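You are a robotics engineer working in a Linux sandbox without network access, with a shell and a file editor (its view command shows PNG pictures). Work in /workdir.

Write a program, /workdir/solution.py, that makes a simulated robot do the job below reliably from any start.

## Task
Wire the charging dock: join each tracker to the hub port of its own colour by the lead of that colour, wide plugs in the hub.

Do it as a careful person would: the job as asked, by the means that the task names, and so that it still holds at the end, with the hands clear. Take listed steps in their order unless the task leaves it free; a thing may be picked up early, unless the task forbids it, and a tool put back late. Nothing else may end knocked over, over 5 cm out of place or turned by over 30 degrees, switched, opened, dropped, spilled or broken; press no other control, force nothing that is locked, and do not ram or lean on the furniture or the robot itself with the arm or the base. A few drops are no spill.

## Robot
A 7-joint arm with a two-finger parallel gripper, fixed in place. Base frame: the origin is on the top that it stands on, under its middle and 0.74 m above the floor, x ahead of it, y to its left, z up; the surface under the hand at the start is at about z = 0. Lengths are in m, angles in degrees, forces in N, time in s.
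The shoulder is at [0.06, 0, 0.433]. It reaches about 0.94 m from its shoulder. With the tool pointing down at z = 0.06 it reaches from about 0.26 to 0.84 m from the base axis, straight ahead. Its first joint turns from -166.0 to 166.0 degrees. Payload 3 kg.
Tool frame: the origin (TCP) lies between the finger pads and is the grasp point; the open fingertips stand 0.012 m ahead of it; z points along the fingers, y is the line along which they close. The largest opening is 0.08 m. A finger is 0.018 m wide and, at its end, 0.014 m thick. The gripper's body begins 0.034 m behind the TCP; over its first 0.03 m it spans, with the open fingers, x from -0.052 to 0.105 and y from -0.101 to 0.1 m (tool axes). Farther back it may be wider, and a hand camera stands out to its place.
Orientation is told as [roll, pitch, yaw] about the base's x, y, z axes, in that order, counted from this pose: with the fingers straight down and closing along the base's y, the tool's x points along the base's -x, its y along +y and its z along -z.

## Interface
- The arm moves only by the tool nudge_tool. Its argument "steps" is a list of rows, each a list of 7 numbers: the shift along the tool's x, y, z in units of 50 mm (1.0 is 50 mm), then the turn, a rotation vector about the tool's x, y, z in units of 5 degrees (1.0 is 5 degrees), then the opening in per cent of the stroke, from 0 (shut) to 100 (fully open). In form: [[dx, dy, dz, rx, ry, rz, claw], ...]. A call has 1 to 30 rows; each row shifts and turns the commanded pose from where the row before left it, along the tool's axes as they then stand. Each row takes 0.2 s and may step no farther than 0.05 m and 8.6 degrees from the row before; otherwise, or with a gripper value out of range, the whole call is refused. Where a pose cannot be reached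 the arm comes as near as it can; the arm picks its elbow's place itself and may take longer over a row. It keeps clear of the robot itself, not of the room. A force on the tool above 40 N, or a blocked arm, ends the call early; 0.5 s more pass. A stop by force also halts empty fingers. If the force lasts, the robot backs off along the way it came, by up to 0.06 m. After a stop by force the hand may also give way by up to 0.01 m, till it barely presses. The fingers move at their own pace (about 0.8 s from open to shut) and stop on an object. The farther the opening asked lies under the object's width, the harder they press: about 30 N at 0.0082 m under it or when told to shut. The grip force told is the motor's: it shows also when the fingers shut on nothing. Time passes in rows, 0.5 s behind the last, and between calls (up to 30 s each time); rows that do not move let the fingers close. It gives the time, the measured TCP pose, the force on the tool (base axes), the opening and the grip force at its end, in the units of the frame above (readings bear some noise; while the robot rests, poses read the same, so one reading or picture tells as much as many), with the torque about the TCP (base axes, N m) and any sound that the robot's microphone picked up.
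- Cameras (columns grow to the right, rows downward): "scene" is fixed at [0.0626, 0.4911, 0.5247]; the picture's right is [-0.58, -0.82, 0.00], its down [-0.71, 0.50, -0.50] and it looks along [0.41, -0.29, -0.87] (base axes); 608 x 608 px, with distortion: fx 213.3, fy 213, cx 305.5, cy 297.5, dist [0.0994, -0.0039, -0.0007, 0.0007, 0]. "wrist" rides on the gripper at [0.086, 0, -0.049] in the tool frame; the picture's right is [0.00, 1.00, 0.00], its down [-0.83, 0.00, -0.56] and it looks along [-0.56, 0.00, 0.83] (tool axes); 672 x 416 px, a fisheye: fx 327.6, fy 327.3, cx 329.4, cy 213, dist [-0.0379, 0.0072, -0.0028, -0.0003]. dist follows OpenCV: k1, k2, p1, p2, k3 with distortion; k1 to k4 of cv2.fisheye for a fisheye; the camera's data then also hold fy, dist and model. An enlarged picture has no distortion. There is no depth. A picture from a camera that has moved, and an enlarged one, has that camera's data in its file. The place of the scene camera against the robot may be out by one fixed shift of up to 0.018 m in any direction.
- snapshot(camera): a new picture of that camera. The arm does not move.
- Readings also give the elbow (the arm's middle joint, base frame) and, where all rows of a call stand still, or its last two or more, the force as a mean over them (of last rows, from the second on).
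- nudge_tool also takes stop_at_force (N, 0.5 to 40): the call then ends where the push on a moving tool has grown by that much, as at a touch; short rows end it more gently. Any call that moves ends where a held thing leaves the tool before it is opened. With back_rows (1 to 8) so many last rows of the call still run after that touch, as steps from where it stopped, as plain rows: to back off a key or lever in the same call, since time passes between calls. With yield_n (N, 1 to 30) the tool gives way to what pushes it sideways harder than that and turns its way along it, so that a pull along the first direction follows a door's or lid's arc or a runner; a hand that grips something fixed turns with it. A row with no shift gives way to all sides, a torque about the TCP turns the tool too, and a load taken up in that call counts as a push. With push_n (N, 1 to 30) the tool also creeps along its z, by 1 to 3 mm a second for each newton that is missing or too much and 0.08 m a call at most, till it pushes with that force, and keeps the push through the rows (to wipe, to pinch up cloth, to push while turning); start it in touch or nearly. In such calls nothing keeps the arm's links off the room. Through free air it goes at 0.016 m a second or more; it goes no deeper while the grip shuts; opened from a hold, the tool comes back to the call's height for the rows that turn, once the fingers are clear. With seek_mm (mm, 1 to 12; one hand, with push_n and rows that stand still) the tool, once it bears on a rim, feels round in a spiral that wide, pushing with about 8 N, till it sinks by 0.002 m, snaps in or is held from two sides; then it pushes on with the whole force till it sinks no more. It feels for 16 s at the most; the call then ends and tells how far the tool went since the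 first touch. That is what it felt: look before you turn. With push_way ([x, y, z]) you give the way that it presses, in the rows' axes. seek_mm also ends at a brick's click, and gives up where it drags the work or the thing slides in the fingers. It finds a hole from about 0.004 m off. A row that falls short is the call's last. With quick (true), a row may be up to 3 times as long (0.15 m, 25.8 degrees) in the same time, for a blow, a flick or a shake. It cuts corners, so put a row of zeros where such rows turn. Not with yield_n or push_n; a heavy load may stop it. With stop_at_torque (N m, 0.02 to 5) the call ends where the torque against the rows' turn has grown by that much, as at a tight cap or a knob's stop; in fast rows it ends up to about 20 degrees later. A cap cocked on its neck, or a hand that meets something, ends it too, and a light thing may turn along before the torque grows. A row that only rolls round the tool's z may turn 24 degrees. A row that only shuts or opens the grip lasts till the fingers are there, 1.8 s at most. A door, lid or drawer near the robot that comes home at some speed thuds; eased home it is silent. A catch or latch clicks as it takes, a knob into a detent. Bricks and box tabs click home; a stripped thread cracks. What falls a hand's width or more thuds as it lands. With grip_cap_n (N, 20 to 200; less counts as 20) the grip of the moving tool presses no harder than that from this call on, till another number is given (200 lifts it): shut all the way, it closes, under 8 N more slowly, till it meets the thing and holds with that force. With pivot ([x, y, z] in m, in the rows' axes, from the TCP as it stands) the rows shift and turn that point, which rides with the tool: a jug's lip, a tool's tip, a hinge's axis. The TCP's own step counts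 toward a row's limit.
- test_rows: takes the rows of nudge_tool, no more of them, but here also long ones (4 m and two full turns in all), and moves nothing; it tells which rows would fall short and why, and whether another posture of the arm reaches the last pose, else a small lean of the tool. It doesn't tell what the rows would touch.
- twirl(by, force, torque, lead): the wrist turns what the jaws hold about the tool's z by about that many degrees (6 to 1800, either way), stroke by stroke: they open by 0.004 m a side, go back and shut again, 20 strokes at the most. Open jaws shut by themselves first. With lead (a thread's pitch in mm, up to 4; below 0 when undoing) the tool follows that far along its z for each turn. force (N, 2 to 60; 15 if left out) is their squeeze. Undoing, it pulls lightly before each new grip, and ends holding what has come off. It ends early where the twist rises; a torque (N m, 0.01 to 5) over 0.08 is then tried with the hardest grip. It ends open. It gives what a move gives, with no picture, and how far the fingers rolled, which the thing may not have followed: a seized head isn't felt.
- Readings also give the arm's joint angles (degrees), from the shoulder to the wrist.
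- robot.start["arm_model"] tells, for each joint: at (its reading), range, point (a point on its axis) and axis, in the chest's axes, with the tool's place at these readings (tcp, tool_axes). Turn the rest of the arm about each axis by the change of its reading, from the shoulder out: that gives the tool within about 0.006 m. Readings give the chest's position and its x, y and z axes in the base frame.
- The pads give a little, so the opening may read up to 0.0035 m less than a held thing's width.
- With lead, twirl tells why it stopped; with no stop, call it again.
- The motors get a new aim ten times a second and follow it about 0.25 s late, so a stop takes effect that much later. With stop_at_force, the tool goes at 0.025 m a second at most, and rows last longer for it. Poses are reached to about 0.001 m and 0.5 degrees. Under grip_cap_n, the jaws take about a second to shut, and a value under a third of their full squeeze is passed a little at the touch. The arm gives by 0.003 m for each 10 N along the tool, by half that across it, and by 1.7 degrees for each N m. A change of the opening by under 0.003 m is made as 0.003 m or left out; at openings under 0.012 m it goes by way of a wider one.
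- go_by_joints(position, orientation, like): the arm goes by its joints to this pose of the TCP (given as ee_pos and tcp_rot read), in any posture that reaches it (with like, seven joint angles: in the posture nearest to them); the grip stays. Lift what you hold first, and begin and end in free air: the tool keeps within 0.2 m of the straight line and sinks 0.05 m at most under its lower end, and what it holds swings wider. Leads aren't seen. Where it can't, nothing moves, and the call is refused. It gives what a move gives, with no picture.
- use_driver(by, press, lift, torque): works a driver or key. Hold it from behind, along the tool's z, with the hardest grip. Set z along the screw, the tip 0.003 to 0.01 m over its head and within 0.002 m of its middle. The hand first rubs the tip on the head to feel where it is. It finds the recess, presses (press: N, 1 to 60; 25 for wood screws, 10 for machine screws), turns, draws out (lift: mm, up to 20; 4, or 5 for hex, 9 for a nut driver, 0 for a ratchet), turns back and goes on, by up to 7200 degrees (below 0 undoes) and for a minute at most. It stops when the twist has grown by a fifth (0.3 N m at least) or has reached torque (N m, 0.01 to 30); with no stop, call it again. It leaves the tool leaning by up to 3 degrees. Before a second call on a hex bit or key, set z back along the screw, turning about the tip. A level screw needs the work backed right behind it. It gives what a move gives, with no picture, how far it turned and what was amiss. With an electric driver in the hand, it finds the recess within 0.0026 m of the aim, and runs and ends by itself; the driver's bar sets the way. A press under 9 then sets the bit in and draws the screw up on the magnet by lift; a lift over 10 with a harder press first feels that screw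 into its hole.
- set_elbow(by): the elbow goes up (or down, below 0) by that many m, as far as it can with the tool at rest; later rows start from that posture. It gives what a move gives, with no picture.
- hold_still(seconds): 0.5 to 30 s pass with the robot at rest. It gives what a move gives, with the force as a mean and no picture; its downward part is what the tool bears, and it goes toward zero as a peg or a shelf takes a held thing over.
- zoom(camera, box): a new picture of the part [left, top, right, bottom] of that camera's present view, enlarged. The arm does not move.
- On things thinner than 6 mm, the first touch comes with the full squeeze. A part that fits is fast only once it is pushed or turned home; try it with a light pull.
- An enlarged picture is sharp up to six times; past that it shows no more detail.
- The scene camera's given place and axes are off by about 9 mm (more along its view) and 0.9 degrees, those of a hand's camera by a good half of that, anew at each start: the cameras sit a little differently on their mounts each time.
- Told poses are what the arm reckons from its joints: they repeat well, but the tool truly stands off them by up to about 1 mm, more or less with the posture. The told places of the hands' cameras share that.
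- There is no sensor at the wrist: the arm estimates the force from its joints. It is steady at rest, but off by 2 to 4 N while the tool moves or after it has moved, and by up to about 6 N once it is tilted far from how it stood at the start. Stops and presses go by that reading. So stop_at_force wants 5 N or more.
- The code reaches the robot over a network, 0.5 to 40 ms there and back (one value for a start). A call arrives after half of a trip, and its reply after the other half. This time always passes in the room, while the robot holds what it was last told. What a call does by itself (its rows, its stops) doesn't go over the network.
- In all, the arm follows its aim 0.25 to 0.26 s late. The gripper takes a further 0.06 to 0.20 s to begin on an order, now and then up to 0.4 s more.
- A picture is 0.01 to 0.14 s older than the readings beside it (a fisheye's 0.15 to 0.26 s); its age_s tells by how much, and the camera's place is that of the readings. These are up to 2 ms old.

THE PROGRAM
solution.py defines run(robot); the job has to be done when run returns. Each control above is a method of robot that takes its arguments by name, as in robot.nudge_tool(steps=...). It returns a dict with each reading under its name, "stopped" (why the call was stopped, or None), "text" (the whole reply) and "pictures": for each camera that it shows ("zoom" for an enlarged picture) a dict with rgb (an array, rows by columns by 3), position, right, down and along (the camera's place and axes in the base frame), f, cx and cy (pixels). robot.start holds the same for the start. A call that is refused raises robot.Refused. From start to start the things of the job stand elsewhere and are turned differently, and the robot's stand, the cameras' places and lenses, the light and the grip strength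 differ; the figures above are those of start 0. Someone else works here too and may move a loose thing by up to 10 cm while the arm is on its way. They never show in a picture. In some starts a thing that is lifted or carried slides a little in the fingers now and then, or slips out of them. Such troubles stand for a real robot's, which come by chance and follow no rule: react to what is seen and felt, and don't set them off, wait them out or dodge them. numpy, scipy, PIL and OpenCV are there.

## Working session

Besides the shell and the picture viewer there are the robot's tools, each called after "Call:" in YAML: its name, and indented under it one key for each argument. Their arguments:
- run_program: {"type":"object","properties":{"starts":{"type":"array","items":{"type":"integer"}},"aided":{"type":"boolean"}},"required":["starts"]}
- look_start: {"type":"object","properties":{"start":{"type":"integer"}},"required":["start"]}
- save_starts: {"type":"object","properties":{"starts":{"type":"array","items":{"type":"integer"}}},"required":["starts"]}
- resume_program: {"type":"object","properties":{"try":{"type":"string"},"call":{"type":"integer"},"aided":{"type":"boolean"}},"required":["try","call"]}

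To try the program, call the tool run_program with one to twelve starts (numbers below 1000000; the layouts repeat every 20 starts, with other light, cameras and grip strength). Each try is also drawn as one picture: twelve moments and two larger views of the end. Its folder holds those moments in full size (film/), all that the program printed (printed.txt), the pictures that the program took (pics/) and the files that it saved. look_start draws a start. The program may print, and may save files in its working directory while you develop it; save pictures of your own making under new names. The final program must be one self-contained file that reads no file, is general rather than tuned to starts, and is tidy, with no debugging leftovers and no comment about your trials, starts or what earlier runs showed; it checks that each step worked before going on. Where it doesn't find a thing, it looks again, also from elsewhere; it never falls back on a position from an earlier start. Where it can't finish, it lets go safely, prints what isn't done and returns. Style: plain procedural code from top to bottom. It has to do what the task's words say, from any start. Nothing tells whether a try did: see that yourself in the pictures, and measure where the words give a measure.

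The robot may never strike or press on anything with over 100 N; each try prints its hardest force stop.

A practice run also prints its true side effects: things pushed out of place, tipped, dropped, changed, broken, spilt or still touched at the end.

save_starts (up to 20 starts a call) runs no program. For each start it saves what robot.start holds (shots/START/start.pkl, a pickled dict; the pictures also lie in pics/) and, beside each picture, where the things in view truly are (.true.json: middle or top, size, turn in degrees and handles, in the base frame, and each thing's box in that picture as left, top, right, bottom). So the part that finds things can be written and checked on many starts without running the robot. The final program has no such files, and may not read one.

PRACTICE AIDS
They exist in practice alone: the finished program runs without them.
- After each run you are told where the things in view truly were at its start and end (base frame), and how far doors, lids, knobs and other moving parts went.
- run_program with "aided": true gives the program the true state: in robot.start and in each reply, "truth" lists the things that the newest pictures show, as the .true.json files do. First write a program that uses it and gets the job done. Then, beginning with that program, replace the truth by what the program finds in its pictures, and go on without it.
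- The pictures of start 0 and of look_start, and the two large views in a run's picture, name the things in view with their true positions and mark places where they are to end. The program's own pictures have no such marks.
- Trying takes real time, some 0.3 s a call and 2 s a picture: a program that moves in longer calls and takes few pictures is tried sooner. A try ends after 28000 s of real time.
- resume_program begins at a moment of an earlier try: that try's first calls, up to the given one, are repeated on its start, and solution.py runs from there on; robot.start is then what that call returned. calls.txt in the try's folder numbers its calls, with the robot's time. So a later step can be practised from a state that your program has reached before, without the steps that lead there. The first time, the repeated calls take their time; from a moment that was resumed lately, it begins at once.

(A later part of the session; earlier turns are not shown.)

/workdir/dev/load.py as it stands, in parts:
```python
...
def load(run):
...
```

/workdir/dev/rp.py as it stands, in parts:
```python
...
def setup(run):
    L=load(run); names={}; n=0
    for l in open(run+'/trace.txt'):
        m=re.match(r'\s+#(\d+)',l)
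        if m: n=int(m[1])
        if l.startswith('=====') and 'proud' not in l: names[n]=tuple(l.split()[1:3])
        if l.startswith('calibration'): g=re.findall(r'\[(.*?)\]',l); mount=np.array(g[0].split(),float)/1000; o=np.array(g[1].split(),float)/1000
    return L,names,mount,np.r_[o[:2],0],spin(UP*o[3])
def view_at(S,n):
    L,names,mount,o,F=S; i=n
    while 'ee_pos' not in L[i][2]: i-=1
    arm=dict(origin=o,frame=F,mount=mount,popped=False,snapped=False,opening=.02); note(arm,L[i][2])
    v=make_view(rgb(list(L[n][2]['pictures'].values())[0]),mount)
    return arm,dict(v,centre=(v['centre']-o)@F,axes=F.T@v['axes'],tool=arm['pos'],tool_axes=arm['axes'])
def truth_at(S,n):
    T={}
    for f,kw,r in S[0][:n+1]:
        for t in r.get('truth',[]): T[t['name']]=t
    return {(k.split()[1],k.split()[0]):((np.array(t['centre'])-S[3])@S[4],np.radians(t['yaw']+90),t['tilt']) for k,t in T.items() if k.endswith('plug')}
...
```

```bash
cd /workdir; cat src/f_grip.py; cat dev/harness.py dev/rp.py dev/mont.py
```

```text
# ---------------------------------------------------------------- choosing a grip

def hand_points(tip, axes, opening):
    """With the fingertips' middle at tip: the lowest corners of the hand, its camera and its fingers, with a little to spare."""
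    body = [(x * side, y, z) for x, z in ((0.007, -0.033), (0.021, -0.033), (0.0255, -0.047), (0.03, -0.06))
            for side in (-1, 1) for y in np.linspace(-0.104, 0.104, 27)]
    camera = [(x, y, z) for x, z in ((0.07, -0.056), (0.099, -0.038), (0.108, -0.055)) for y in (-0.024, 0, 0.024)]
    fingers = [(x, side * (opening / 2 + y), z) for x in (-0.01, 0, 0.01) for side in (-1, 1)
               for y, z in ((0, FINGERTIP), (0.007, FINGERTIP), (0.0155, FINGERTIP), (0.021, -0.012))]
    return np.array(body + camera + fingers) @ axes.T + tcp_of(tip, axes)


def hand_clear(arm, bench, tip, axes, opening):
    """Whether the fingertips can come straight down to this place past the dock, the seated plugs and the robot's plate."""
    points = hand_points(tip, axes, opening)
    x, y, z = points.T
    hit = (np.abs(x) < 0.305) & (((y < 0.001) & (z < HUB_TOP + 0.001)) | ((y < 0.007) & (z < 0.008)))
    for port in bench["seated"]:
        half = np.where(y < SEATED_Y - SHOULDER, BODY[port[1]][0] / 2, 0.004)
        hit |= (np.abs(x - bench["ports"][port]) < half + 0.0005) & (y < 0.038) & (z < PORT_Z + 0.006)
    return not (hit | (points @ arm["frame"].T + arm["origin"] < PLATE_CORNER).all(1)).any()


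def beyond_the_dock(tip, axes):
    """How far the hand reaches out low past the ends of the dock, where other things stand."""
    x, _, z = hand_points(tip, axes, 0.02).T
    return max(0.0, np.abs(x[z < 0.12]).max(initial=0) - 0.38)


def clutter_round(view, evidence, bench, plug, far_end, cord):
    """What lies and hangs round a plug and its cord: places on the bench with their weights, and places in the air.

    Far_end holds the places of its own lead's other end, where that is plugged in."""
    colour, frame = plug["colour"], plug_frames(plug["pose"])
    places = np.stack(np.meshgrid(plug["pose"][0] + np.arange(-80, 81) * 0.002, np.arange(135) * 0.002), -1)
    half = BODY[plug["kind"]][0] / 2 + 0.002
    weights, in_air = np.zeros(places.shape[:2]), np.zeros(places.shape[:2], bool)
    for name in COLOURS:
        layer = cord_layer(view, evidence, name, cord if name == colour else ())
        if name in (colour, "white"):
            hide(view, layer, box_corners((SHOULDER - 0.002 if name == colour else 0.011, 0.025), (-half, half), (-0.004, 0.004)) @ frame + plug["pose"][:3])
        if name == colour:
            hide(view, layer, box_corners((-0.026, SHOULDER), (-0.0055, 0.0055), (-0.002, 0.002)) @ frame + plug["pose"][:3])
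        low, high = (in_picture(view, pixels) & (sample(layer, pixels) > 0.55) for pixels in (project(view, level(places)) for level in (lying, hanging)))
        tied = len(seats(bench, name))
        if tied:
            in_air |= high & (places[..., 1] < 0.11)
            low &= (places[..., 1] > 0.075) | (tied == 1 and name != colour)
        weights = np.maximum(weights, low * (TIED if tied else LOOSE))
    for other in bench["plugs"]:
        if port_of(other) != port_of(plug):
            along, across = np.moveaxis((places - other["pose"][:2]) @ plug_frames(other["pose"])[:2, :2].T, -1, 0)
            weights[(np.abs(along - 0.003) < 0.019) & (np.abs(across) < BODY[other["kind"]][0] / 2)] = THICK
    known = [np.c_[np.full(40, bench["ports"][port]), np.linspace(0.005, 0.05, 40)] for port in bench["seated"]]
    return places[weights > 0], weights[weights > 0], np.vstack([places[in_air]] + known + 4 * [far_end[:, :2]])


def grip_options(plug, cord, directions, seen):
    """Ways to take a plug: by its body or collar for the port, or anywhere on it or its cord to move it on the bench.

    With a run-in the fingers land that much nearer the tip and sweep back, pushing leads off the plug, which may slide along.
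    A plug that stands on its edge is taken for the port by rolling it flat to one side."""
    middle, yaw = plug["pose"][:3], plug["pose"][3]
    width = BODY["on edge" if plug["on edge"] else plug["kind"]][0]
    holds = [("body", min(toe, 0.005 if run_in else 1) - 0.009 * np.cos(np.radians(tilt)), tilt, turn, run_in, price)
             for tilt, toe, price in ((14, 0.008, 0), (7, 0.008, 0.1), (14, 0.003, 0.3), (25, 0.009, 0.05), (35, 0.009, 0.3))
             for turn in range(-30, 31, 10) for run_in in (0, 0.014, 0.024, 0.034)]
    holds += [("collar", COLLAR_HOLD - abs(turn) / 8000, 7, turn, run_in, 0.5 + abs(turn) / 40)
              for turn in (-8, 0, 8) for run_in in (-0.002, 0.012, 0.024, 0.036, 0.048)]
    if plug["on edge"]:
        holds = []
    holds += [("any", place, tilt, turn + reverse, 0, 3 + reverse / 180 + abs(place) * 15 + tilt / 100)
              for place in (-0.024, -0.012, 0, 0.01, 0.02) for tilt in (7, 30) for turn in range(-45, 46, 15) for reverse in (0, 180)]
    options = []
    for hold, place, tilt, turn, run_in, price in holds if plug["score"] else ():
        askew = np.radians(abs((turn + 90) % 180 - 90))
        foremost = place + run_in + 0.009 + width / 2 * np.sin(askew)
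        opening = (width if foremost > SHOULDER - 0.002 else 0.006) / np.cos(askew) + 0.022 * np.tan(askew) + 0.0065
        options.append({"hold": hold, "place": place, "tilt": tilt, "yaw": yaw + np.radians(turn), "opening": opening,
                        "tip": middle + heading(yaw) * place, "run-in": heading(yaw) * run_in, "cord": 0.0,
                        "price": price + 4 * askew ** 2 + (0.2 + 8 * run_in if run_in > 0 else 0)})
    for index, tilt, turn in itertools.product(range(4, len(cord) - 2), (7, 20), (0, -0.4, 0.4)):
        if seen[index - 1:index + 2].all() and cord[index][1] < 0.232:
            options.append({"hold": "cord", "tilt": tilt, "yaw": directions[index] + np.pi + turn, "opening": 0.0125 + 0.015 * abs(turn),
                            "tip": cord[index], "run-in": np.zeros(3), "cord": index * CORD_STEP + plug.get("hidden cord", 0),
                            "stretch": cord[index - 2:index + 3], "price": 3.3 + 0.06 * index + abs(turn) + tilt / 100})
    for side, (tilt, place) in itertools.product((-1, 1), ((2, -0.001), (9, 0), (16, 0.001))) if plug["on edge"] else ():
        gap, aside = BODY[plug["kind"]][0] + 0.0015, side * np.cross(UP, heading(yaw))
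        options.append({"hold": "rolling", "place": place, "tilt": tilt, "roll": 16 * side, "yaw": yaw, "opening": gap,
                        "tip": middle + place * heading(yaw) - (gap / 2 + 0.001) * aside, "run-in": np.zeros(3), "cord": 0.0,
                        "draw": 1.1 * gap * aside, "price": 0.4 + tilt / 20})
    return options


def finger_zones(places, grips, margin):
    """For each grip and place, where the fingers land: whether it is between them, under one, or swept by the run-in."""
    yaws, openings = (np.array([[grip[key]] for grip in grips]) for key in ("yaw", "opening"))
    tips, run_ins = (np.array([grip[key] for grip in grips]) for key in ("tip", "run-in"))
    dx, dy = np.moveaxis(places - (tips + run_ins)[:, None, :2], -1, 0)
    ahead = dx * np.cos(yaws) + dy * np.sin(yaws)
    out = np.abs(dy * np.cos(yaws) - dx * np.sin(yaws)) - openings / 2
    level_with = (ahead > -0.012) & (ahead < 0.009 + margin)
    swept = (out < 0.0155) & (ahead <= -0.012) & (ahead > -0.012 - np.linalg.norm(run_ins, axis=1, keepdims=True))
    return level_with & (out < margin), level_with & (out >= margin) & (out < 0.0155), swept


def by_price(grips, low, weights, in_air):
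    """The grips in the order of their price, to which is added what their fingers would catch, tread on or sweep."""
    between, under, swept = finger_zones(low, grips, 0.001)
    prices = (between + under * np.where(weights == THICK, 1, 0.06 / weights) + 0.05 * swept) @ weights
    between, under, swept = finger_zones(in_air, grips, 0.003)
    prices += TIED * between.sum(1) + (under + swept / 3) @ np.interp(in_air[:, 1], (0.07, 0.11), (0.18, 0.06))
    return sorted((dict(grip, price=grip["price"] + price) for grip, price in zip(grips, prices)), key=lambda grip: grip["price"])


def carry_axes(grip):
    """The tool's axes with the held plug level and pointing into the ports. The pads set a body square, but not a collar."""
    return tool_axes(WAY, grip["tilt"], grip["roll"] if grip["hold"] == "collar" else 0)


def seated_tip(bench, plug, grip):
    """Where the fingertips are with the plug home in its port."""
    return np.array([bench["ports"][port_of(plug)], SEATED_Y - grip["place"], PORT_Z - plug["pose"][2] + grip["tip"][2]])


def fitted_in(arm, bench, plug, option):
    """The option as a grip, with the least roll that lifts the hand's near end over the dock. None where there is no room."""
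    if option["hold"] == "rolling":
        grip = dict(option, axes=tool_axes(heading(option["yaw"]), option["tilt"], option["roll"]))
        room = all(hand_clear(arm, bench, tip, grip["axes"], grip["opening"]) and not beyond_the_dock(tip, grip["axes"]) and tip[1] < 0.225
                   for tip in (grip["tip"], grip["tip"] + grip["draw"]))
        seat = seated_tip(bench, plug, dict(grip, tip=plug["pose"][:3]))
        return grip if room and hand_clear(arm, bench, seat, carry_axes(grip), BODY[plug["kind"]][0]) else None
    side = -np.sign(np.cos(option["yaw"]))
    thin = option["hold"] in ("cord", "collar") or option["opening"] < 0.014 or option["place"] < SHOULDER
    for roll in (0, 3) if thin else (0, 4, 8, 11):
        height = 0.009 * np.sin(np.radians(option["tilt"])) + (option["opening"] / 2 + 0.014) * np.sin(np.radians(roll))
        if roll and height > (0.003 if thin else 0.0075):
            break
        grip = dict(option, tip=above(option["tip"], height), roll=side * roll,
                    axes=tool_axes(heading(option["yaw"]), option["tilt"], side * roll))
        if all(hand_clear(arm, bench, grip["tip"] + share * grip["run-in"], grip["axes"], grip["opening"]) for share in (0, 1)):
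            grip["price"] += 0.03 * roll + 15 * beyond_the_dock(grip["tip"], grip["axes"]) + 60 * max(grip["tip"][1] - 0.235, 0)
            if grip["hold"] in ("any", "cord"):
                return grip
            held = BODY[plug["kind"]][0] if grip["hold"] == "body" else 0.005
            seat = seated_tip(bench, plug, grip)
            grip["price"] += 0.3 * (not hand_clear(arm, bench, seat, tool_axes(WAY, grip["tilt"] - 5), held))
            return grip if hand_clear(arm, bench, seat, carry_axes(grip), held) else None
    return None


def slack(bench, colour, place, used):
    """How much cord is to spare between a seated plug of that colour, if any, and a place that much cord from the other plug."""
    return min((CORD_LENGTH - 0.07 - used - np.hypot(place[0] - x, place[1] - 0.067) for x in seats(bench, colour)), default=1.0)


def crowding(bench, colour, places):
    """How much the other leads and plugs would be in the way of a plug of that colour at each of these places."""
    crowd = cv2.blur(np.max([layer * (0.4 if name == colour else 1) for name, layer in bench["map"].items()], 0), (46, 56))
    others = [name for name in COLOURS if name != colour]
    strung = [name for name in others if len(seats(bench, name)) == 2 or name in (bench["waiting"] or ())]
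    return [30 * sample(crowd, (np.array([[x, y + 0.005]]) - MAP_CORNER) / MAP_CELL)[0]
            + sum(covering(bench, name, (x, y)) for name in strung) + sum(4 * in_bight(bench, name, (x, y)) for name in others)
            + sum(3 * np.exp(-(np.linalg.norm(other["pose"][:2] - (x, y)) / 0.035) ** 2) for other in bench["plugs"])
            for x, y in places]


def drags(bench, plug, grip):
    """Shifts of a gripped cord that drag its plug over the bench, first those that leave it clearest of the other leads."""
    middle, start = lying(plug["pose"][:3]), lying(grip["tip"])
    shifts = [length * spin(turn * UP) @ unit(start - middle) for length in (0.03, 0.05, 0.07) for turn in np.arange(-3, 4) * 0.4]
    ends = [start + shift for shift in shifts if 0.05 < (start + shift)[1] < 0.235]
    places = [(end - np.linalg.norm(start - middle) * unit(end - middle))[:2] for end in ends]
    return [ends[index] - start for index in np.argsort(crowding(bench, plug["colour"], places))]


def way_out(arm, bench, plug, grip, clutter):
    """The shifts that draw a gripped plug out from under the dock's face and whatever lies or hangs over it ahead of the fingers.

    The fingers rise before the long part, so as to pass over the cords behind them."""
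    middle, way = plug["pose"][:3], heading(plug["pose"][3])
    along, across = ((clutter - middle[:2]) @ plug_frames(plug["pose"])[:2, :2].T).T
    over = along[(np.abs(across) < 0.011) & (along > (grip["tip"] - middle) @ way) & (along < 0.025)]
    under = max(0.005 - middle[1] - TIP[plug["kind"]] * way[1], 0.0)
    first = [0.001 * UP - under * WAY] if under else []
    if grip["hold"] == "cord":
        lift, back = (0.02 if grip["cord"] > STIFF_CORD else 0.04) * UP, 0.06 * unit(lying(grip["tip"]) - middle)
    elif len(over) > 2:
        lift, back = 0.012 * UP - under * WAY, -way * min(0.03 - over.min(), 0.06)
    else:
        return first
    least = min(slack(bench, plug["colour"], grip["tip"], grip["cord"]), 0)
    for shift in drags(bench, plug, grip) if grip["cord"] > STIFF_CORD else (back, 0.7 * back - 0.015 * WAY, 0.5 * back, -0.025 * WAY):
        if slack(bench, plug["colour"], grip["tip"] + shift, grip["cord"]) > least \
                and all(hand_clear(arm, bench, grip["tip"] + lift + share * shift, grip["axes"], 0.016) for share in (0.5, 1)):
            return first + [lift, lift + shift]
    return first


def follow_arch(arm, bench, plug, grip, view):
    """A cord may arch over other leads. A second picture, from aside, tells how high it passes, and the grip is moved there."""
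    aside = unit(np.cross(UP, grip["stretch"][-1] - grip["stretch"][0]))
    x, y, _ = grip["tip"] + 0.045 * aside * np.sign((grip["tip"] - view["centre"]) @ aside)
    other, evidence = look_down(arm, bench, x, np.clip(y, 0.06, 0.19), 0.21, 330)
    soft = cv2.GaussianBlur(evidence["cords"][plug["colour"]], (0, 0), 0.0008 * other["focal"] / other["centre"][2])
    stretches = np.array([on_level(view, project(view, grip["stretch"]), z) for z in np.arange(0.002, 0.05, 0.002)])
    scores = sample(soft, project(other, stretches)).mean(1)
    best = np.argmax(scores - 4 * stretches[:, 0, 2])
    print("arch", round(scores[best], 2), ((stretches[best, 2] - grip["tip"]) * 1000).round())  #dbg
    if scores[best] > 0.4:
        grip["tip"] = above(stretches[best, 2], max(grip["tip"][2], stretches[best, 2, 2] - 0.011))


def likeness(grip, old):
    """What it adds to the price of a grip that the old one did no good."""
    if grip["hold"] != old["hold"]:
        return 0
    telling = "roll" if grip["hold"] == "rolling" else "tilt"
    return 1 + (grip[telling] == old[telling])


def plan_grip(arm, bench, plug, view, evidence):
    """The cheapest grip that the hand has room for and the arm can reach. Holds that missed cost more, and chance brings in others."""
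    port, far_end = port_of(plug), np.zeros((0, 3))
    if mate_of(port) in bench["seated"]:
        places, _, seen = follow_cord(view, evidence, plug["colour"], home_pose(bench, mate_of(port)), hanging, 0.09)
        far_end = places[seen]
    cord = follow_cord(view, evidence, plug["colour"], plug["pose"], lying, 0.17, far_end)
    low, weights, in_air = clutter_round(view, evidence, bench, plug, far_end, cord[0])
    yaw = plug["pose"][3]  #dbg
    grips = [grip for grip in (fitted_in(arm, bench, plug, option) for option in grip_options(plug, *cord)) if grip]
    for grip, chance in zip(grips, np.random.default_rng(bench["tries"][port]).random(len(grips))):
        grip["price"] += 0.3 * max(bench["tries"][port] - 2, 0) * chance
        grip["price"] += sum(likeness(grip, old) for old in bench["missed"][port] if old)
    refused = []
    for grip in by_price(grips, low, weights, in_air) if grips else ():
        if grip["price"] > 12 + bench["tries"][port] or any(angle_between(grip["axes"], axes) < 4 for axes in refused):
            continue
        pos = tcp_of(grip["tip"], grip["axes"])
        poses = [(above(pos), grip["axes"]), (pos, grip["axes"]), (above(pos), grip["axes"])]
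        if grip["hold"] not in ("any", "cord"):
            home = tcp_of(seated_tip(bench, plug, grip), carry_axes(grip))
            poses += [(above(home - 0.04 * WAY), carry_axes(grip)), (home, carry_axes(grip))]
        if in_reach(arm, *poses):
            grip["way out"] = way_out(arm, bench, plug, grip, np.vstack([low, in_air]))
            print("grip", grip["hold"], "at %d tilt %d turn %d roll %d open %d" % (-grip["cord"] * 1000 or grip["place"] * 1000, grip["tilt"], (np.degrees(grip["yaw"] - yaw) + 180) % 360 - 180, grip["roll"], grip["opening"] * 1000), "run-in %d" % (grip["run-in"] @ heading(yaw) * 1000), "out", (grip["way out"][-1][:2] * 1000).round() if grip["way out"] else "[0. 0.]", "price %.2f" % grip["price"], "refused", len(refused))  #dbg
            return grip
        refused.append(grip["axes"])
    return None


import pickle as _pickle, time as _time
_inner = run
np.set_printoptions(suppress=True, linewidth=200, legacy='1.25')
LOG = []
class _Spy:
    def __init__(s, robot):
        s._r = robot; s.start = robot.start; s.Refused = robot.Refused; s.n = 0; s.truth = {}
        s.f = open('log.pkl', 'wb'); _pickle.dump(('start', {}, robot.start), s.f); s.keep(robot.start)
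    def keep(s, r):
        for t in r.get('truth', []) or []: s.truth[t['name']] = t
    def __getattr__(s, name):
        f = getattr(s._r, name)
        def call(**kw):
            r = f(**kw); s.n += 1; s.keep(r)
            q = dict(r); q['pictures'] = {c: {k: v for k, v in p.items() if k != 'rgb'} for c, p in r.get('pictures', {}).items()}
            _pickle.dump((name, kw, q), s.f); s.f.flush()
            if 'ee_pos' in r:
                print('  #%d' % s.n, r['t'], r['ee_pos'], r['tcp_rot'], 'F', r['force'], 'w', r['gripper_width'], r['grasp_force'], [round(j) for j in r['joint angles']], r.get('heard', ''), r['stopped'] or '', file=s.out)
            else: print('  #%d' % s.n, name, kw if name != 'test_rows' else r['text'], file=s.out)
            s.out.flush()
            return r
        return call
def run(robot):
    import builtins
    spy = _Spy(robot); spy.out = open('trace.txt', 'w'); plain = builtins.print
    def both(*a, **k):
        if 'file' in k: return plain(*a, **k)
        plain(*a, file=spy.out); spy.out.flush()
        if str(a[0]).startswith(('Not', 'All')): plain(*a)
    globals()['print'] = both
    t0 = _time.time()
    try: _inner(spy)
    finally: plain('real s', round(_time.time() - t0), 'cpu', round(_time.process_time(), 1))
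"""Replay the grip planning on a real run's pictures: rp.py RUN call...  (call = the zoom before '=====')"""
import sys,re,glob; sys.path.insert(0,'dev')
from load import *
np.set_printoptions(suppress=True,linewidth=200,legacy='1.25')
exec(''.join(open(f).read() for f in sorted(glob.glob('src/[a-z]_*.py'))))
PORTS={('green','wide'):-0.058,('red','wide'):-0.029,('yellow','wide'):0,('white','wide'):0.029,('blue','wide'):0.058,('green','narrow'):-0.262,('white','narrow'):-0.19,('blue','narrow'):-0.118,('red','narrow'):0.118,('yellow','narrow'):0.19}
in_reach=lambda *a:True
def setup(run):
    L=load(run); names={}; n=0
    for l in open(run+'/trace.txt'):
        m=re.match(r'\s+#(\d+)',l)
        if m: n=int(m[1])
        if l.startswith('=====') and 'proud' not in l: names[n]=tuple(l.split()[1:3])
        if l.startswith('calibration'): g=re.findall(r'\[(.*?)\]',l); mount=np.array(g[0].split(),float)/1000; o=np.array(g[1].split(),float)/1000
    return L,names,mount,np.r_[o[:2],0],spin(UP*o[3])
def view_at(S,n):
    L,names,mount,o,F=S; i=n
    while 'ee_pos' not in L[i][2]: i-=1
    arm=dict(origin=o,frame=F,mount=mount,popped=False,snapped=False,opening=.02); note(arm,L[i][2])
    v=make_view(rgb(list(L[n][2]['pictures'].values())[0]),mount)
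    return arm,dict(v,centre=(v['centre']-o)@F,axes=F.T@v['axes'],tool=arm['pos'],tool_axes=arm['axes'])
def truth_at(S,n):
    T={}
    for f,kw,r in S[0][:n+1]:
        for t in r.get('truth',[]): T[t['name']]=t
    return {(k.split()[1],k.split()[0]):((np.array(t['centre'])-S[3])@S[4],np.radians(t['yaw']+90),t['tilt']) for k,t in T.items() if k.endswith('plug')}
def bench_at(S,n):
    T=truth_at(S,n); seated={k for k,t in T.items() if t[0][2]>.025 and t[0][1]<.022}
    return dict(waiting=None,curl=1,ports=PORTS,seated=seated,proud=set(),tries=dict.fromkeys(PORTS,1),missed={k:[] for k in PORTS},map={c:np.zeros(MAP_SHAPE,np.float32) for c in COLOURS},
        plugs=[dict(colour=k[0],kind=k[1],pose=np.r_[t[0][:2],LYING_Z,t[1],0],score=1,wideness=.3 if k[1]=='wide' else -.3,**{'on edge':False}) for k,t in T.items() if k not in seated])
if __name__=='__main__':
    ims=[]
    for a in sys.argv[1:]:
        if a.startswith('runs'): S=setup(a); continue
        n=int(a); arm,view=view_at(S,n); bench=bench_at(S,n); ev=bench_evidence(view); c,k=S[1][n]
        for cc in COLOURS:
            if missing(bench,cc): update_plugs(bench,view,ev,cc)
        plug=[p for p in bench['plugs'] if (p['colour'],p['kind'])==(c,k)][0]
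        keep={}; _c=clutter_round
        def clutter_round(*a): keep['c']=_c(*a); keep['cord']=a[-1]; return keep['c']
        print(n,c,k,end=' '); g=plan_grip(arm,bench,plug,view,ev); clutter_round=_c; low,w,air=keep['c'][:3]
        im=view['rgb'][:,:,::-1].copy()
        def dots(P,col,r=1):
            for p in project(view,P): cv2.circle(im,tuple(np.clip(p,-999,9999).astype(int).tolist()),r,col,-1)
        for wt,col in ((LOOSE,(255,255,0)),(THICK,(0,128,255)),(TIED,(255,0,255))): dots(lying(low[w==wt]),col,2)
        dots(hanging(air),(0,0,0),1); dots(keep['cord'],(0,255,255),2)
        if g:
            for t,col in ((g['tip']+g['run-in'],(255,255,255)),(g['tip'],(0,0,255))):
                for s in (-1,1):
                    Q=np.array([(x,s*(g['opening']/2+y),0) for x,y in ((-.009,0),(.009,0),(.009,.014),(-.009,.014))])@g['axes'].T+t
                    cv2.polylines(im,[project(view,Q).astype(np.int32)],True,col,2)
        cv2.putText(im,'#%d %s %s'%(n,c,k),(5,26),0,0.9,(0,0,255),2); ims.append(cv2.resize(im,(560,560),interpolation=cv2.INTER_AREA))
    c=min(3,len(ims))
    while len(ims)%c: ims.append(0*ims[0])
    cv2.imwrite('/tmp/m.png',np.vstack([np.hstack(ims[i:i+c]) for i in range(0,len(ims),c)]))
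import sys; sys.path.insert(0,'dev')
from load import *
run=sys.argv[1]; L=load(run)
ims=[]
for a in sys.argv[2:]:
    n=int(a)
    while not any('file' in p for p in L[n][2].get('pictures',{}).values()) or L[n][0] not in('zoom','snapshot'): n+=1
    p=list(L[n][2]['pictures'].values())[0]
    im=cv2.imread(p['file']); s=600/im.shape[0]; im=cv2.resize(im,(600,600),interpolation=cv2.INTER_AREA)
    cv2.putText(im,'#%d'%n,(5,22),0,0.8,(0,0,255),2); ims.append(im)
c=min(3,len(ims))
while len(ims)%c: ims.append(0*ims[0])
cv2.imwrite('/tmp/m.png',np.vstack([np.hstack(ims[i:i+c]) for i in range(0,len(ims),c)]))
```

```bash
cd /workdir; ls runs | tail -30; cat dev/load.py; cat > dev/inhand.py <<'EOF'
"""collect in-hand pictures"""
import sys,re,glob,pickle; sys.path.insert(0,'dev')
from rp import *
out=[]
for run in sys.argv[2:]:
    try: S=setup(run)
    except Exception as e: print(run,e); continue
    lines=open(run+'/trace.txt').read().split('\n'); n=0; name=None; cur=None
    for l in lines:
        m=re.match(r'\s+#(\d+)',l)
        if m: n=int(m[1]); continue
        if l.startswith('====='): name=tuple(l.split()[1:3]); cur=None
        if l.startswith('grip'): grip=l
        if l.startswith('in hand'):
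            if cur and cur['n']==n: cur['lines'].append(l); continue
            arm,view=view_at(S,n)
            cur=dict(run=run,n=n,name=name,lines=[l],after=[],width=arm['width'],grip=grip,view={k:v for k,v in view.items()},pos=arm['pos'],axes=arm['axes'])
            T=truth_at(S,n) if any('truth' in r for _,_,r in S[0][:2]) else None
            cur['truth']=T
            out.append(cur)
        elif cur is not None and l.split()[:1] and l.split()[0] in('press','seek','short','seat','put'): cur['after'].append(l)
pickle.dump(out,open(sys.argv[1],'wb'))
print(len(out))
EOF
python3 dev/inhand.py /tmp/inhand.pkl runs/034_*; python3 - <<'EOF'
import pickle
D=pickle.load(open('/tmp/inhand.pkl','rb'))
for i,d in enumerate(D):
    if d['width']<0.009: print(i,d['run'][-3:],d['n'],*d['name'],d['width'],d['lines'][0][8:],'|',[a[:22] for a in d['after'][:3]])
EOF
```

```text
025_start163
025_start164
025_start166
025_start167
025_start168
025_start169
025_start172
025_start173
025_start176
025_start179
026_start161
027_start161
028_start161
029_start161
030_start161
031_start161
032_start161
033_start161
034_start181
034_start182
034_start185
034_start188
034_start190
034_start192
034_start193
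034_start194
034_start196
034_start197
034_start198
034_start199
import pickle, glob, cv2, numpy as np
def load(run):
    L=[]; f=open(run+'/log.pkl','rb')
    while True:
        try: L.append(pickle.load(f))
        except EOFError: break
    files=sorted(x for x in glob.glob(run+'/pics/*.png') if not x.split('/')[-1].startswith('000'))
    k=0
    for n,kw,r in L[1:]:
        for c,p in r.get('pictures',{}).items():
            if k<len(files): p['file']=files[k]
            k+=1
    return L
def pics(L):
    out=[]
    for n,kw,r in L[1:]:
        for c,p in r.get('pictures',{}).items():
            if 'file' in p: out.append(p)
    return out
def rgb(p):
    return dict(p,rgb=cv2.imread(p['file'])[:,:,::-1].copy())
def src(*names):
    return ''.join(open('src/'+n).read() for n in names)
152
8 181 139 red narrow 0.0049 wide 0.42 [-0.6 -0.5  0.  55.8  0. ] 0.62 [   0.3    7.6   -9.3   15.9 -284.7] | ['press True True 0.0049', 'seat red narrow 0.72 [']
9 181 156 red wide 0.0049 wide 0.86 [ 0.1 -0.8  0.  -7.4  0. ] 0.9 [ 0.1  0.4 -1.7 -5.2 -9. ] | ['press True True 0.0047', 'seat red wide 0.79 [ 0']
10 181 193 white wide 0.0052 wide 0.96 [0.2 0.8 0.  0.3 0. ] 0.96 [ 0.2  1.3 -0.5 -3.5 22.2] | ['press True True 0.0048', 'seat white wide 0.97 [']
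17 182 107 red wide 0.0044 wide 0.91 [ -0.6   0.8   0.  -18.    0. ] 0.91 [ -0.6   0.9  -0.1 -15.6  -8.6] | ['press True True 0.0044', 'seat red wide 0.77 [-0']
22 182 179 white wide 0.0041 wide 1.0 [-0.5  0.1  0.  -7.1  0. ] 1.01 [-0.5 -0.2  0.5 -4.5 26.8] | ['press True True 0.0041', 'seat white wide 0.98 [']
33 185 162 red wide 0.0046 wide 0.9 [-0.8 -0.5  0.   4.4  0. ] 0.92 [-0.7  1.1 -1.8  3.3 -4.6] | ['press True True 0.0043', 'seat red wide 0.74 [-0']
34 185 180 white wide 0.0043 wide 0.87 [-0.6 -3.   0.  -0.3  0. ] 0.97 [ -0.7  -2.8   0.5   8.8 -57. ] | ['press True True 0.0036', 'seat white wide 0.97 [']
40 188 107 red wide 0.0048 wide 0.91 [-0.1 -0.1  0.  18.4  0. ] 0.91 [-0.   1.  -1.7 18.4  1.9] | ['press True True 0.0044', 'seat red wide 0.81 [ 0']
41 188 126 red narrow 0.0044 narrow 0.89 [-0.7  0.6  0.   4.7  0. ] 0.9 [-0.6  0.4  0.2 -0.5  4.4] | ['press True True 0.0044', 'seat red narrow 0.7 [-']
44 188 212 white wide 0.0048 wide 1.01 [-0.3  1.1  0.   3.4  0. ] 0.99 [ -0.3   1.9  -0.8   8.  -26.8] | ['press True True 0.0044', 'seat white wide 0.98 [']
48 190 74 blue wide 0.0044 wide 0.9 [  0.7  -1.5   0.  -22.5   0. ] 0.91 [  0.6  -0.2  -1.6 -21.1 -11.2] | ['press True True 0.0044', 'seat blue wide 0.78 [ ']
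49 190 91 blue narrow 0.0046 narrow 0.86 [  0.7  -0.9   0.  -36.9   0. ] 0.86 [  0.7  -0.7  -0.2 -33.7  -6.4] | ['press True True 0.0046', 'seat blue narrow 0.65 ']
50 190 109 yellow narrow 0.0046 wide 0.43 [-1.3 -0.9  0.  -6.8  0. ] 0.57 [  -0.4    6.6   -8.9  -17.6 -332.2] | ['press True True 0.0046', 'seat yellow narrow 0.6']
53 190 159 red wide 0.0048 wide 0.88 [  0.9   1.2   0.  -19.5   0. ] 0.91 [  0.8   2.4  -1.5 -18.3   0.2] | ['press True True 0.0048', 'seat red wide 0.79 [ 0']
55 190 219 white wide 0.0046 wide 1.01 [  1.   -0.1   0.  -19.    0. ] 1.01 [  1.    0.2  -0.7 -20.8 -19.7] | ['press True True 0.0046', 'seat white wide 0.98 [']
65 192 174 red wide 0.0041 wide 0.9 [ 0.1 -0.9  0.   6.3  0. ] 0.89 [ 0.1 -0.9 -0.   3.9 -9.2] | ['press True True 0.004 ', 'seat red wide 0.76 [-0']
66 192 191 white wide 0.0044 wide 1.02 [ 0.7 -0.7  0.  25.1  0. ] 0.84 [   0.9   -2.7    0.8   14.3 -106.2] | ['press True True 0.0043', 'seat white wide 0.98 [']
75 193 115 red wide 0.0044 wide 0.82 [  1.6   1.    0.  -15.1   0. ] 0.83 [  1.2   2.7  -1.9 -18.5  -9.7] | ['press True True 0.0048', 'seat red wide 0.89 [ 0']
80 193 209 white wide 0.0048 wide 0.85 [ 1.1  2.2  0.  -5.2  0. ] 1.07 [   1.     0.1    0.1  -30.9 -178.8] | ['seek  7.3 [-0.0003, -0', 'press False True 0.004', 'short -16.3']
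81 193 216 white wide 0.0048 wide 0.76 [ -1.  -10.2   0.  -16.1   0. ] 0.81 [ -1.4 -10.1  -1.2 -13.5  51.7] | ['seek  -34.0 [0.0028, -', 'put down [-140.  100.]']
83 193 302 white narrow 0.0041 wide 0.78 [  3.3  -1.3   0.  -68.8   0. ] 0.81 [  2.7   1.1  -2.7 -90.1 -23.1] | ['press True True 0.0044', 'seat white narrow 0.95']
84 193 352 white wide 0.0048 wide 0.57 [  2.5  -8.1   0.  -34.1   0. ] 0.8 [ 4.3 -6.4 -5.5  0.2 68.8] | ['seek  -3.5 [-0.0015, -', 'press False True 0.0 [', 'short -11.1']
94 194 186 red wide 0.0044 wide 0.9 [ -0.3   0.4   0.  -17.9   0. ] 0.9 [ -0.3   0.8  -0.5 -16.5  -0.5] | ['press True True 0.0048', 'seat red wide 0.69 [-0']
95 194 203 white wide 0.0048 wide 0.93 [ -0.6   0.3   0.  -25.9   0. ] 0.98 [  -0.6   -0.8   -0.3  -11.9 -150.4] | ['press True True 0.0048', 'seat white wide 0.97 [']
96 194 246 white narrow 0.0044 narrow 0.64 [  1.2   9.8   0.  -21.9   0. ] 1.01 [  -0.    -1.2    8.     8.3 -391.1] | ['seek  -1.2 [-0.0041, -', 'press False True 0.0 [', 'short -10.7']
107 196 183 red wide 0.0049 wide 0.91 [ -1.5   0.2   0.  -10.6   0. ] 0.91 [ -1.6   0.7  -0.6 -11.7  -4.4] | ['press True True 0.0049', 'seat red wide 0.78 [-0']
108 196 256 white wide 0.0049 wide 0.89 [-0.8 -0.5  0.  31.   0. ] 1.05 [  -0.6    1.1   -1.5   57.6 -132.1] | ['seek  10.2 [0.0012, 0.', 'press False False 0.00', 'short 8.0']
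109 196 262 white wide 0.0057 wide 1.04 [ -0.3   1.6   0.  -52.9   0. ] 1.04 [ -0.8  -1.5   3.7 -50.8 -99.5] | ['seek  -4.5 [0.0012, -0', 'press False True 0.005', 'short -10.6']
110 196 268 white wide 0.0052 wide 0.85 [ 0.3  1.5  0.  12.2  0. ] 0.83 [  0.4   1.2   0.5  21.1 -55. ] | ['seek  -21.1 [0.0011, -']
111 196 284 green wide 0.0047 wide 0.9 [-1.  -1.2  0.  20.5  0. ] 0.9 [-1.  -0.4 -1.1 19.5 -8.1] | ['press True True 0.0047', 'seat green wide 0.91 [']
113 196 358 white wide 0.0049 wide 1.01 [-0.8  0.3  0.  27.9  0. ] 1.01 [  -0.7   -1.5    0.    55.4 -180.3] | ['press True True 0.0049', 'seat white wide 0.97 [', 'seat red narrow 0.66 [']
121 197 200 red wide 0.0047 wide 0.9 [ 0.1 -0.1  0.  22.4  0. ] 0.9 [ 0.1  0.6 -0.9 22.7 -0.4] | ['press True True 0.0045', 'seat red wide 0.75 [-0']
123 197 266 white wide 0.0052 wide 0.83 [-0.9  6.1  0.   8.9  0. ] 0.84 [ -0.9   4.6   1.    1.3 -68.7] | ['press False False 0.00', 'short 13.1']
124 197 270 white wide 0.0052 wide 0.82 [ -0.    0.3   0.  -17.6   0. ] 0.84 [  0.1  -1.    1.4 -19.7 -22.8] | ['seek  12.0 [-0.0006, 0', 'press False False 0.00', 'short 12.0']
125 197 276 white wide 0.0052 wide 0.86 [ 0.2  0.8  0.  49.2  0. ] 0.85 [  0.2   0.1   0.4  46.3 -31.4] | ['seek  13.1 [-0.0012, 0', 'press False False 0.00', 'short 13.3']
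126 197 311 white wide 0.0043 wide 0.71 [ -2.   13.    0.  -12.9   0. ] 0.92 [   0.7    0.2    7.    44.4 -321.6] | ['seek  5.7 [-0.0005, -0', 'press True True 0.0041', 'seat white wide 0.23 [']
128 197 533 white wide 0.0045 wide 0.88 [  1.    2.4   0.  101.5   0. ] 0.86 [  0.9   3.3  -0.2  97.7 113.9] | ['press False False 0.0 ', 'short -12.6', 'seat red narrow 0.64 [']
135 198 113 red wide 0.004 wide 0.92 [-0.2 -1.3  0.  13.7  0. ] 0.92 [ -0.2  -1.4   0.1  15.1 -14.5] | ['press True True 0.0036', 'seat red wide 0.72 [-0']
139 198 180 white wide 0.0043 wide 1.01 [-0.3  0.8  0.  11.2  0. ] 1.02 [ -0.3   1.    0.1  13.3 -11.8] | ['press True True 0.0043', 'seat white wide 0.99 [', 'seat green narrow 0.88']
148 199 159 red wide 0.0043 wide 0.91 [-0.2 -0.2  0.   3.   0. ] 0.9 [ -0.2  -0.4   0.3   2.3 -11.1] | ['press True True 0.0042', 'seat red wide 0.77 [ 0']
149 199 177 white wide 0.0048 wide 1.01 [ 0.7  0.8  0.  42.6  0. ] 1.01 [ 0.8  0.4  0.6 52.   6.7] | ['press True True 0.0048', 'seat white wide 0.98 [']
```

```bash
cd /workdir; python3 - <<'EOF'
import pickle,cv2,numpy as np
D=pickle.load(open('/tmp/inhand.pkl','rb'))
idx=[10,34,80,81,84,96,108,109,110,123,124,126,128,113,95,9]
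ims=[]
for i in idx:
    d=D[i]; im=d['view']['rgb'][:,:,::-1]
    h=im.shape[0]
    im=cv2.resize(im,(400,400),interpolation=cv2.INTER_AREA).copy()
    cv2.putText(im,'%d %s #%d'%(i,d['run'][-3:],d['n']),(5,22),0,0.7,(0,0,255),2); ims.append(im)
print(D[10]['view']['rgb'].shape)
cv2.imwrite('/tmp/m.png',np.vstack([np.hstack(ims[i:i+4]) for i in range(0,16,4)]))
EOF
```

```text
(672, 672, 3)
```

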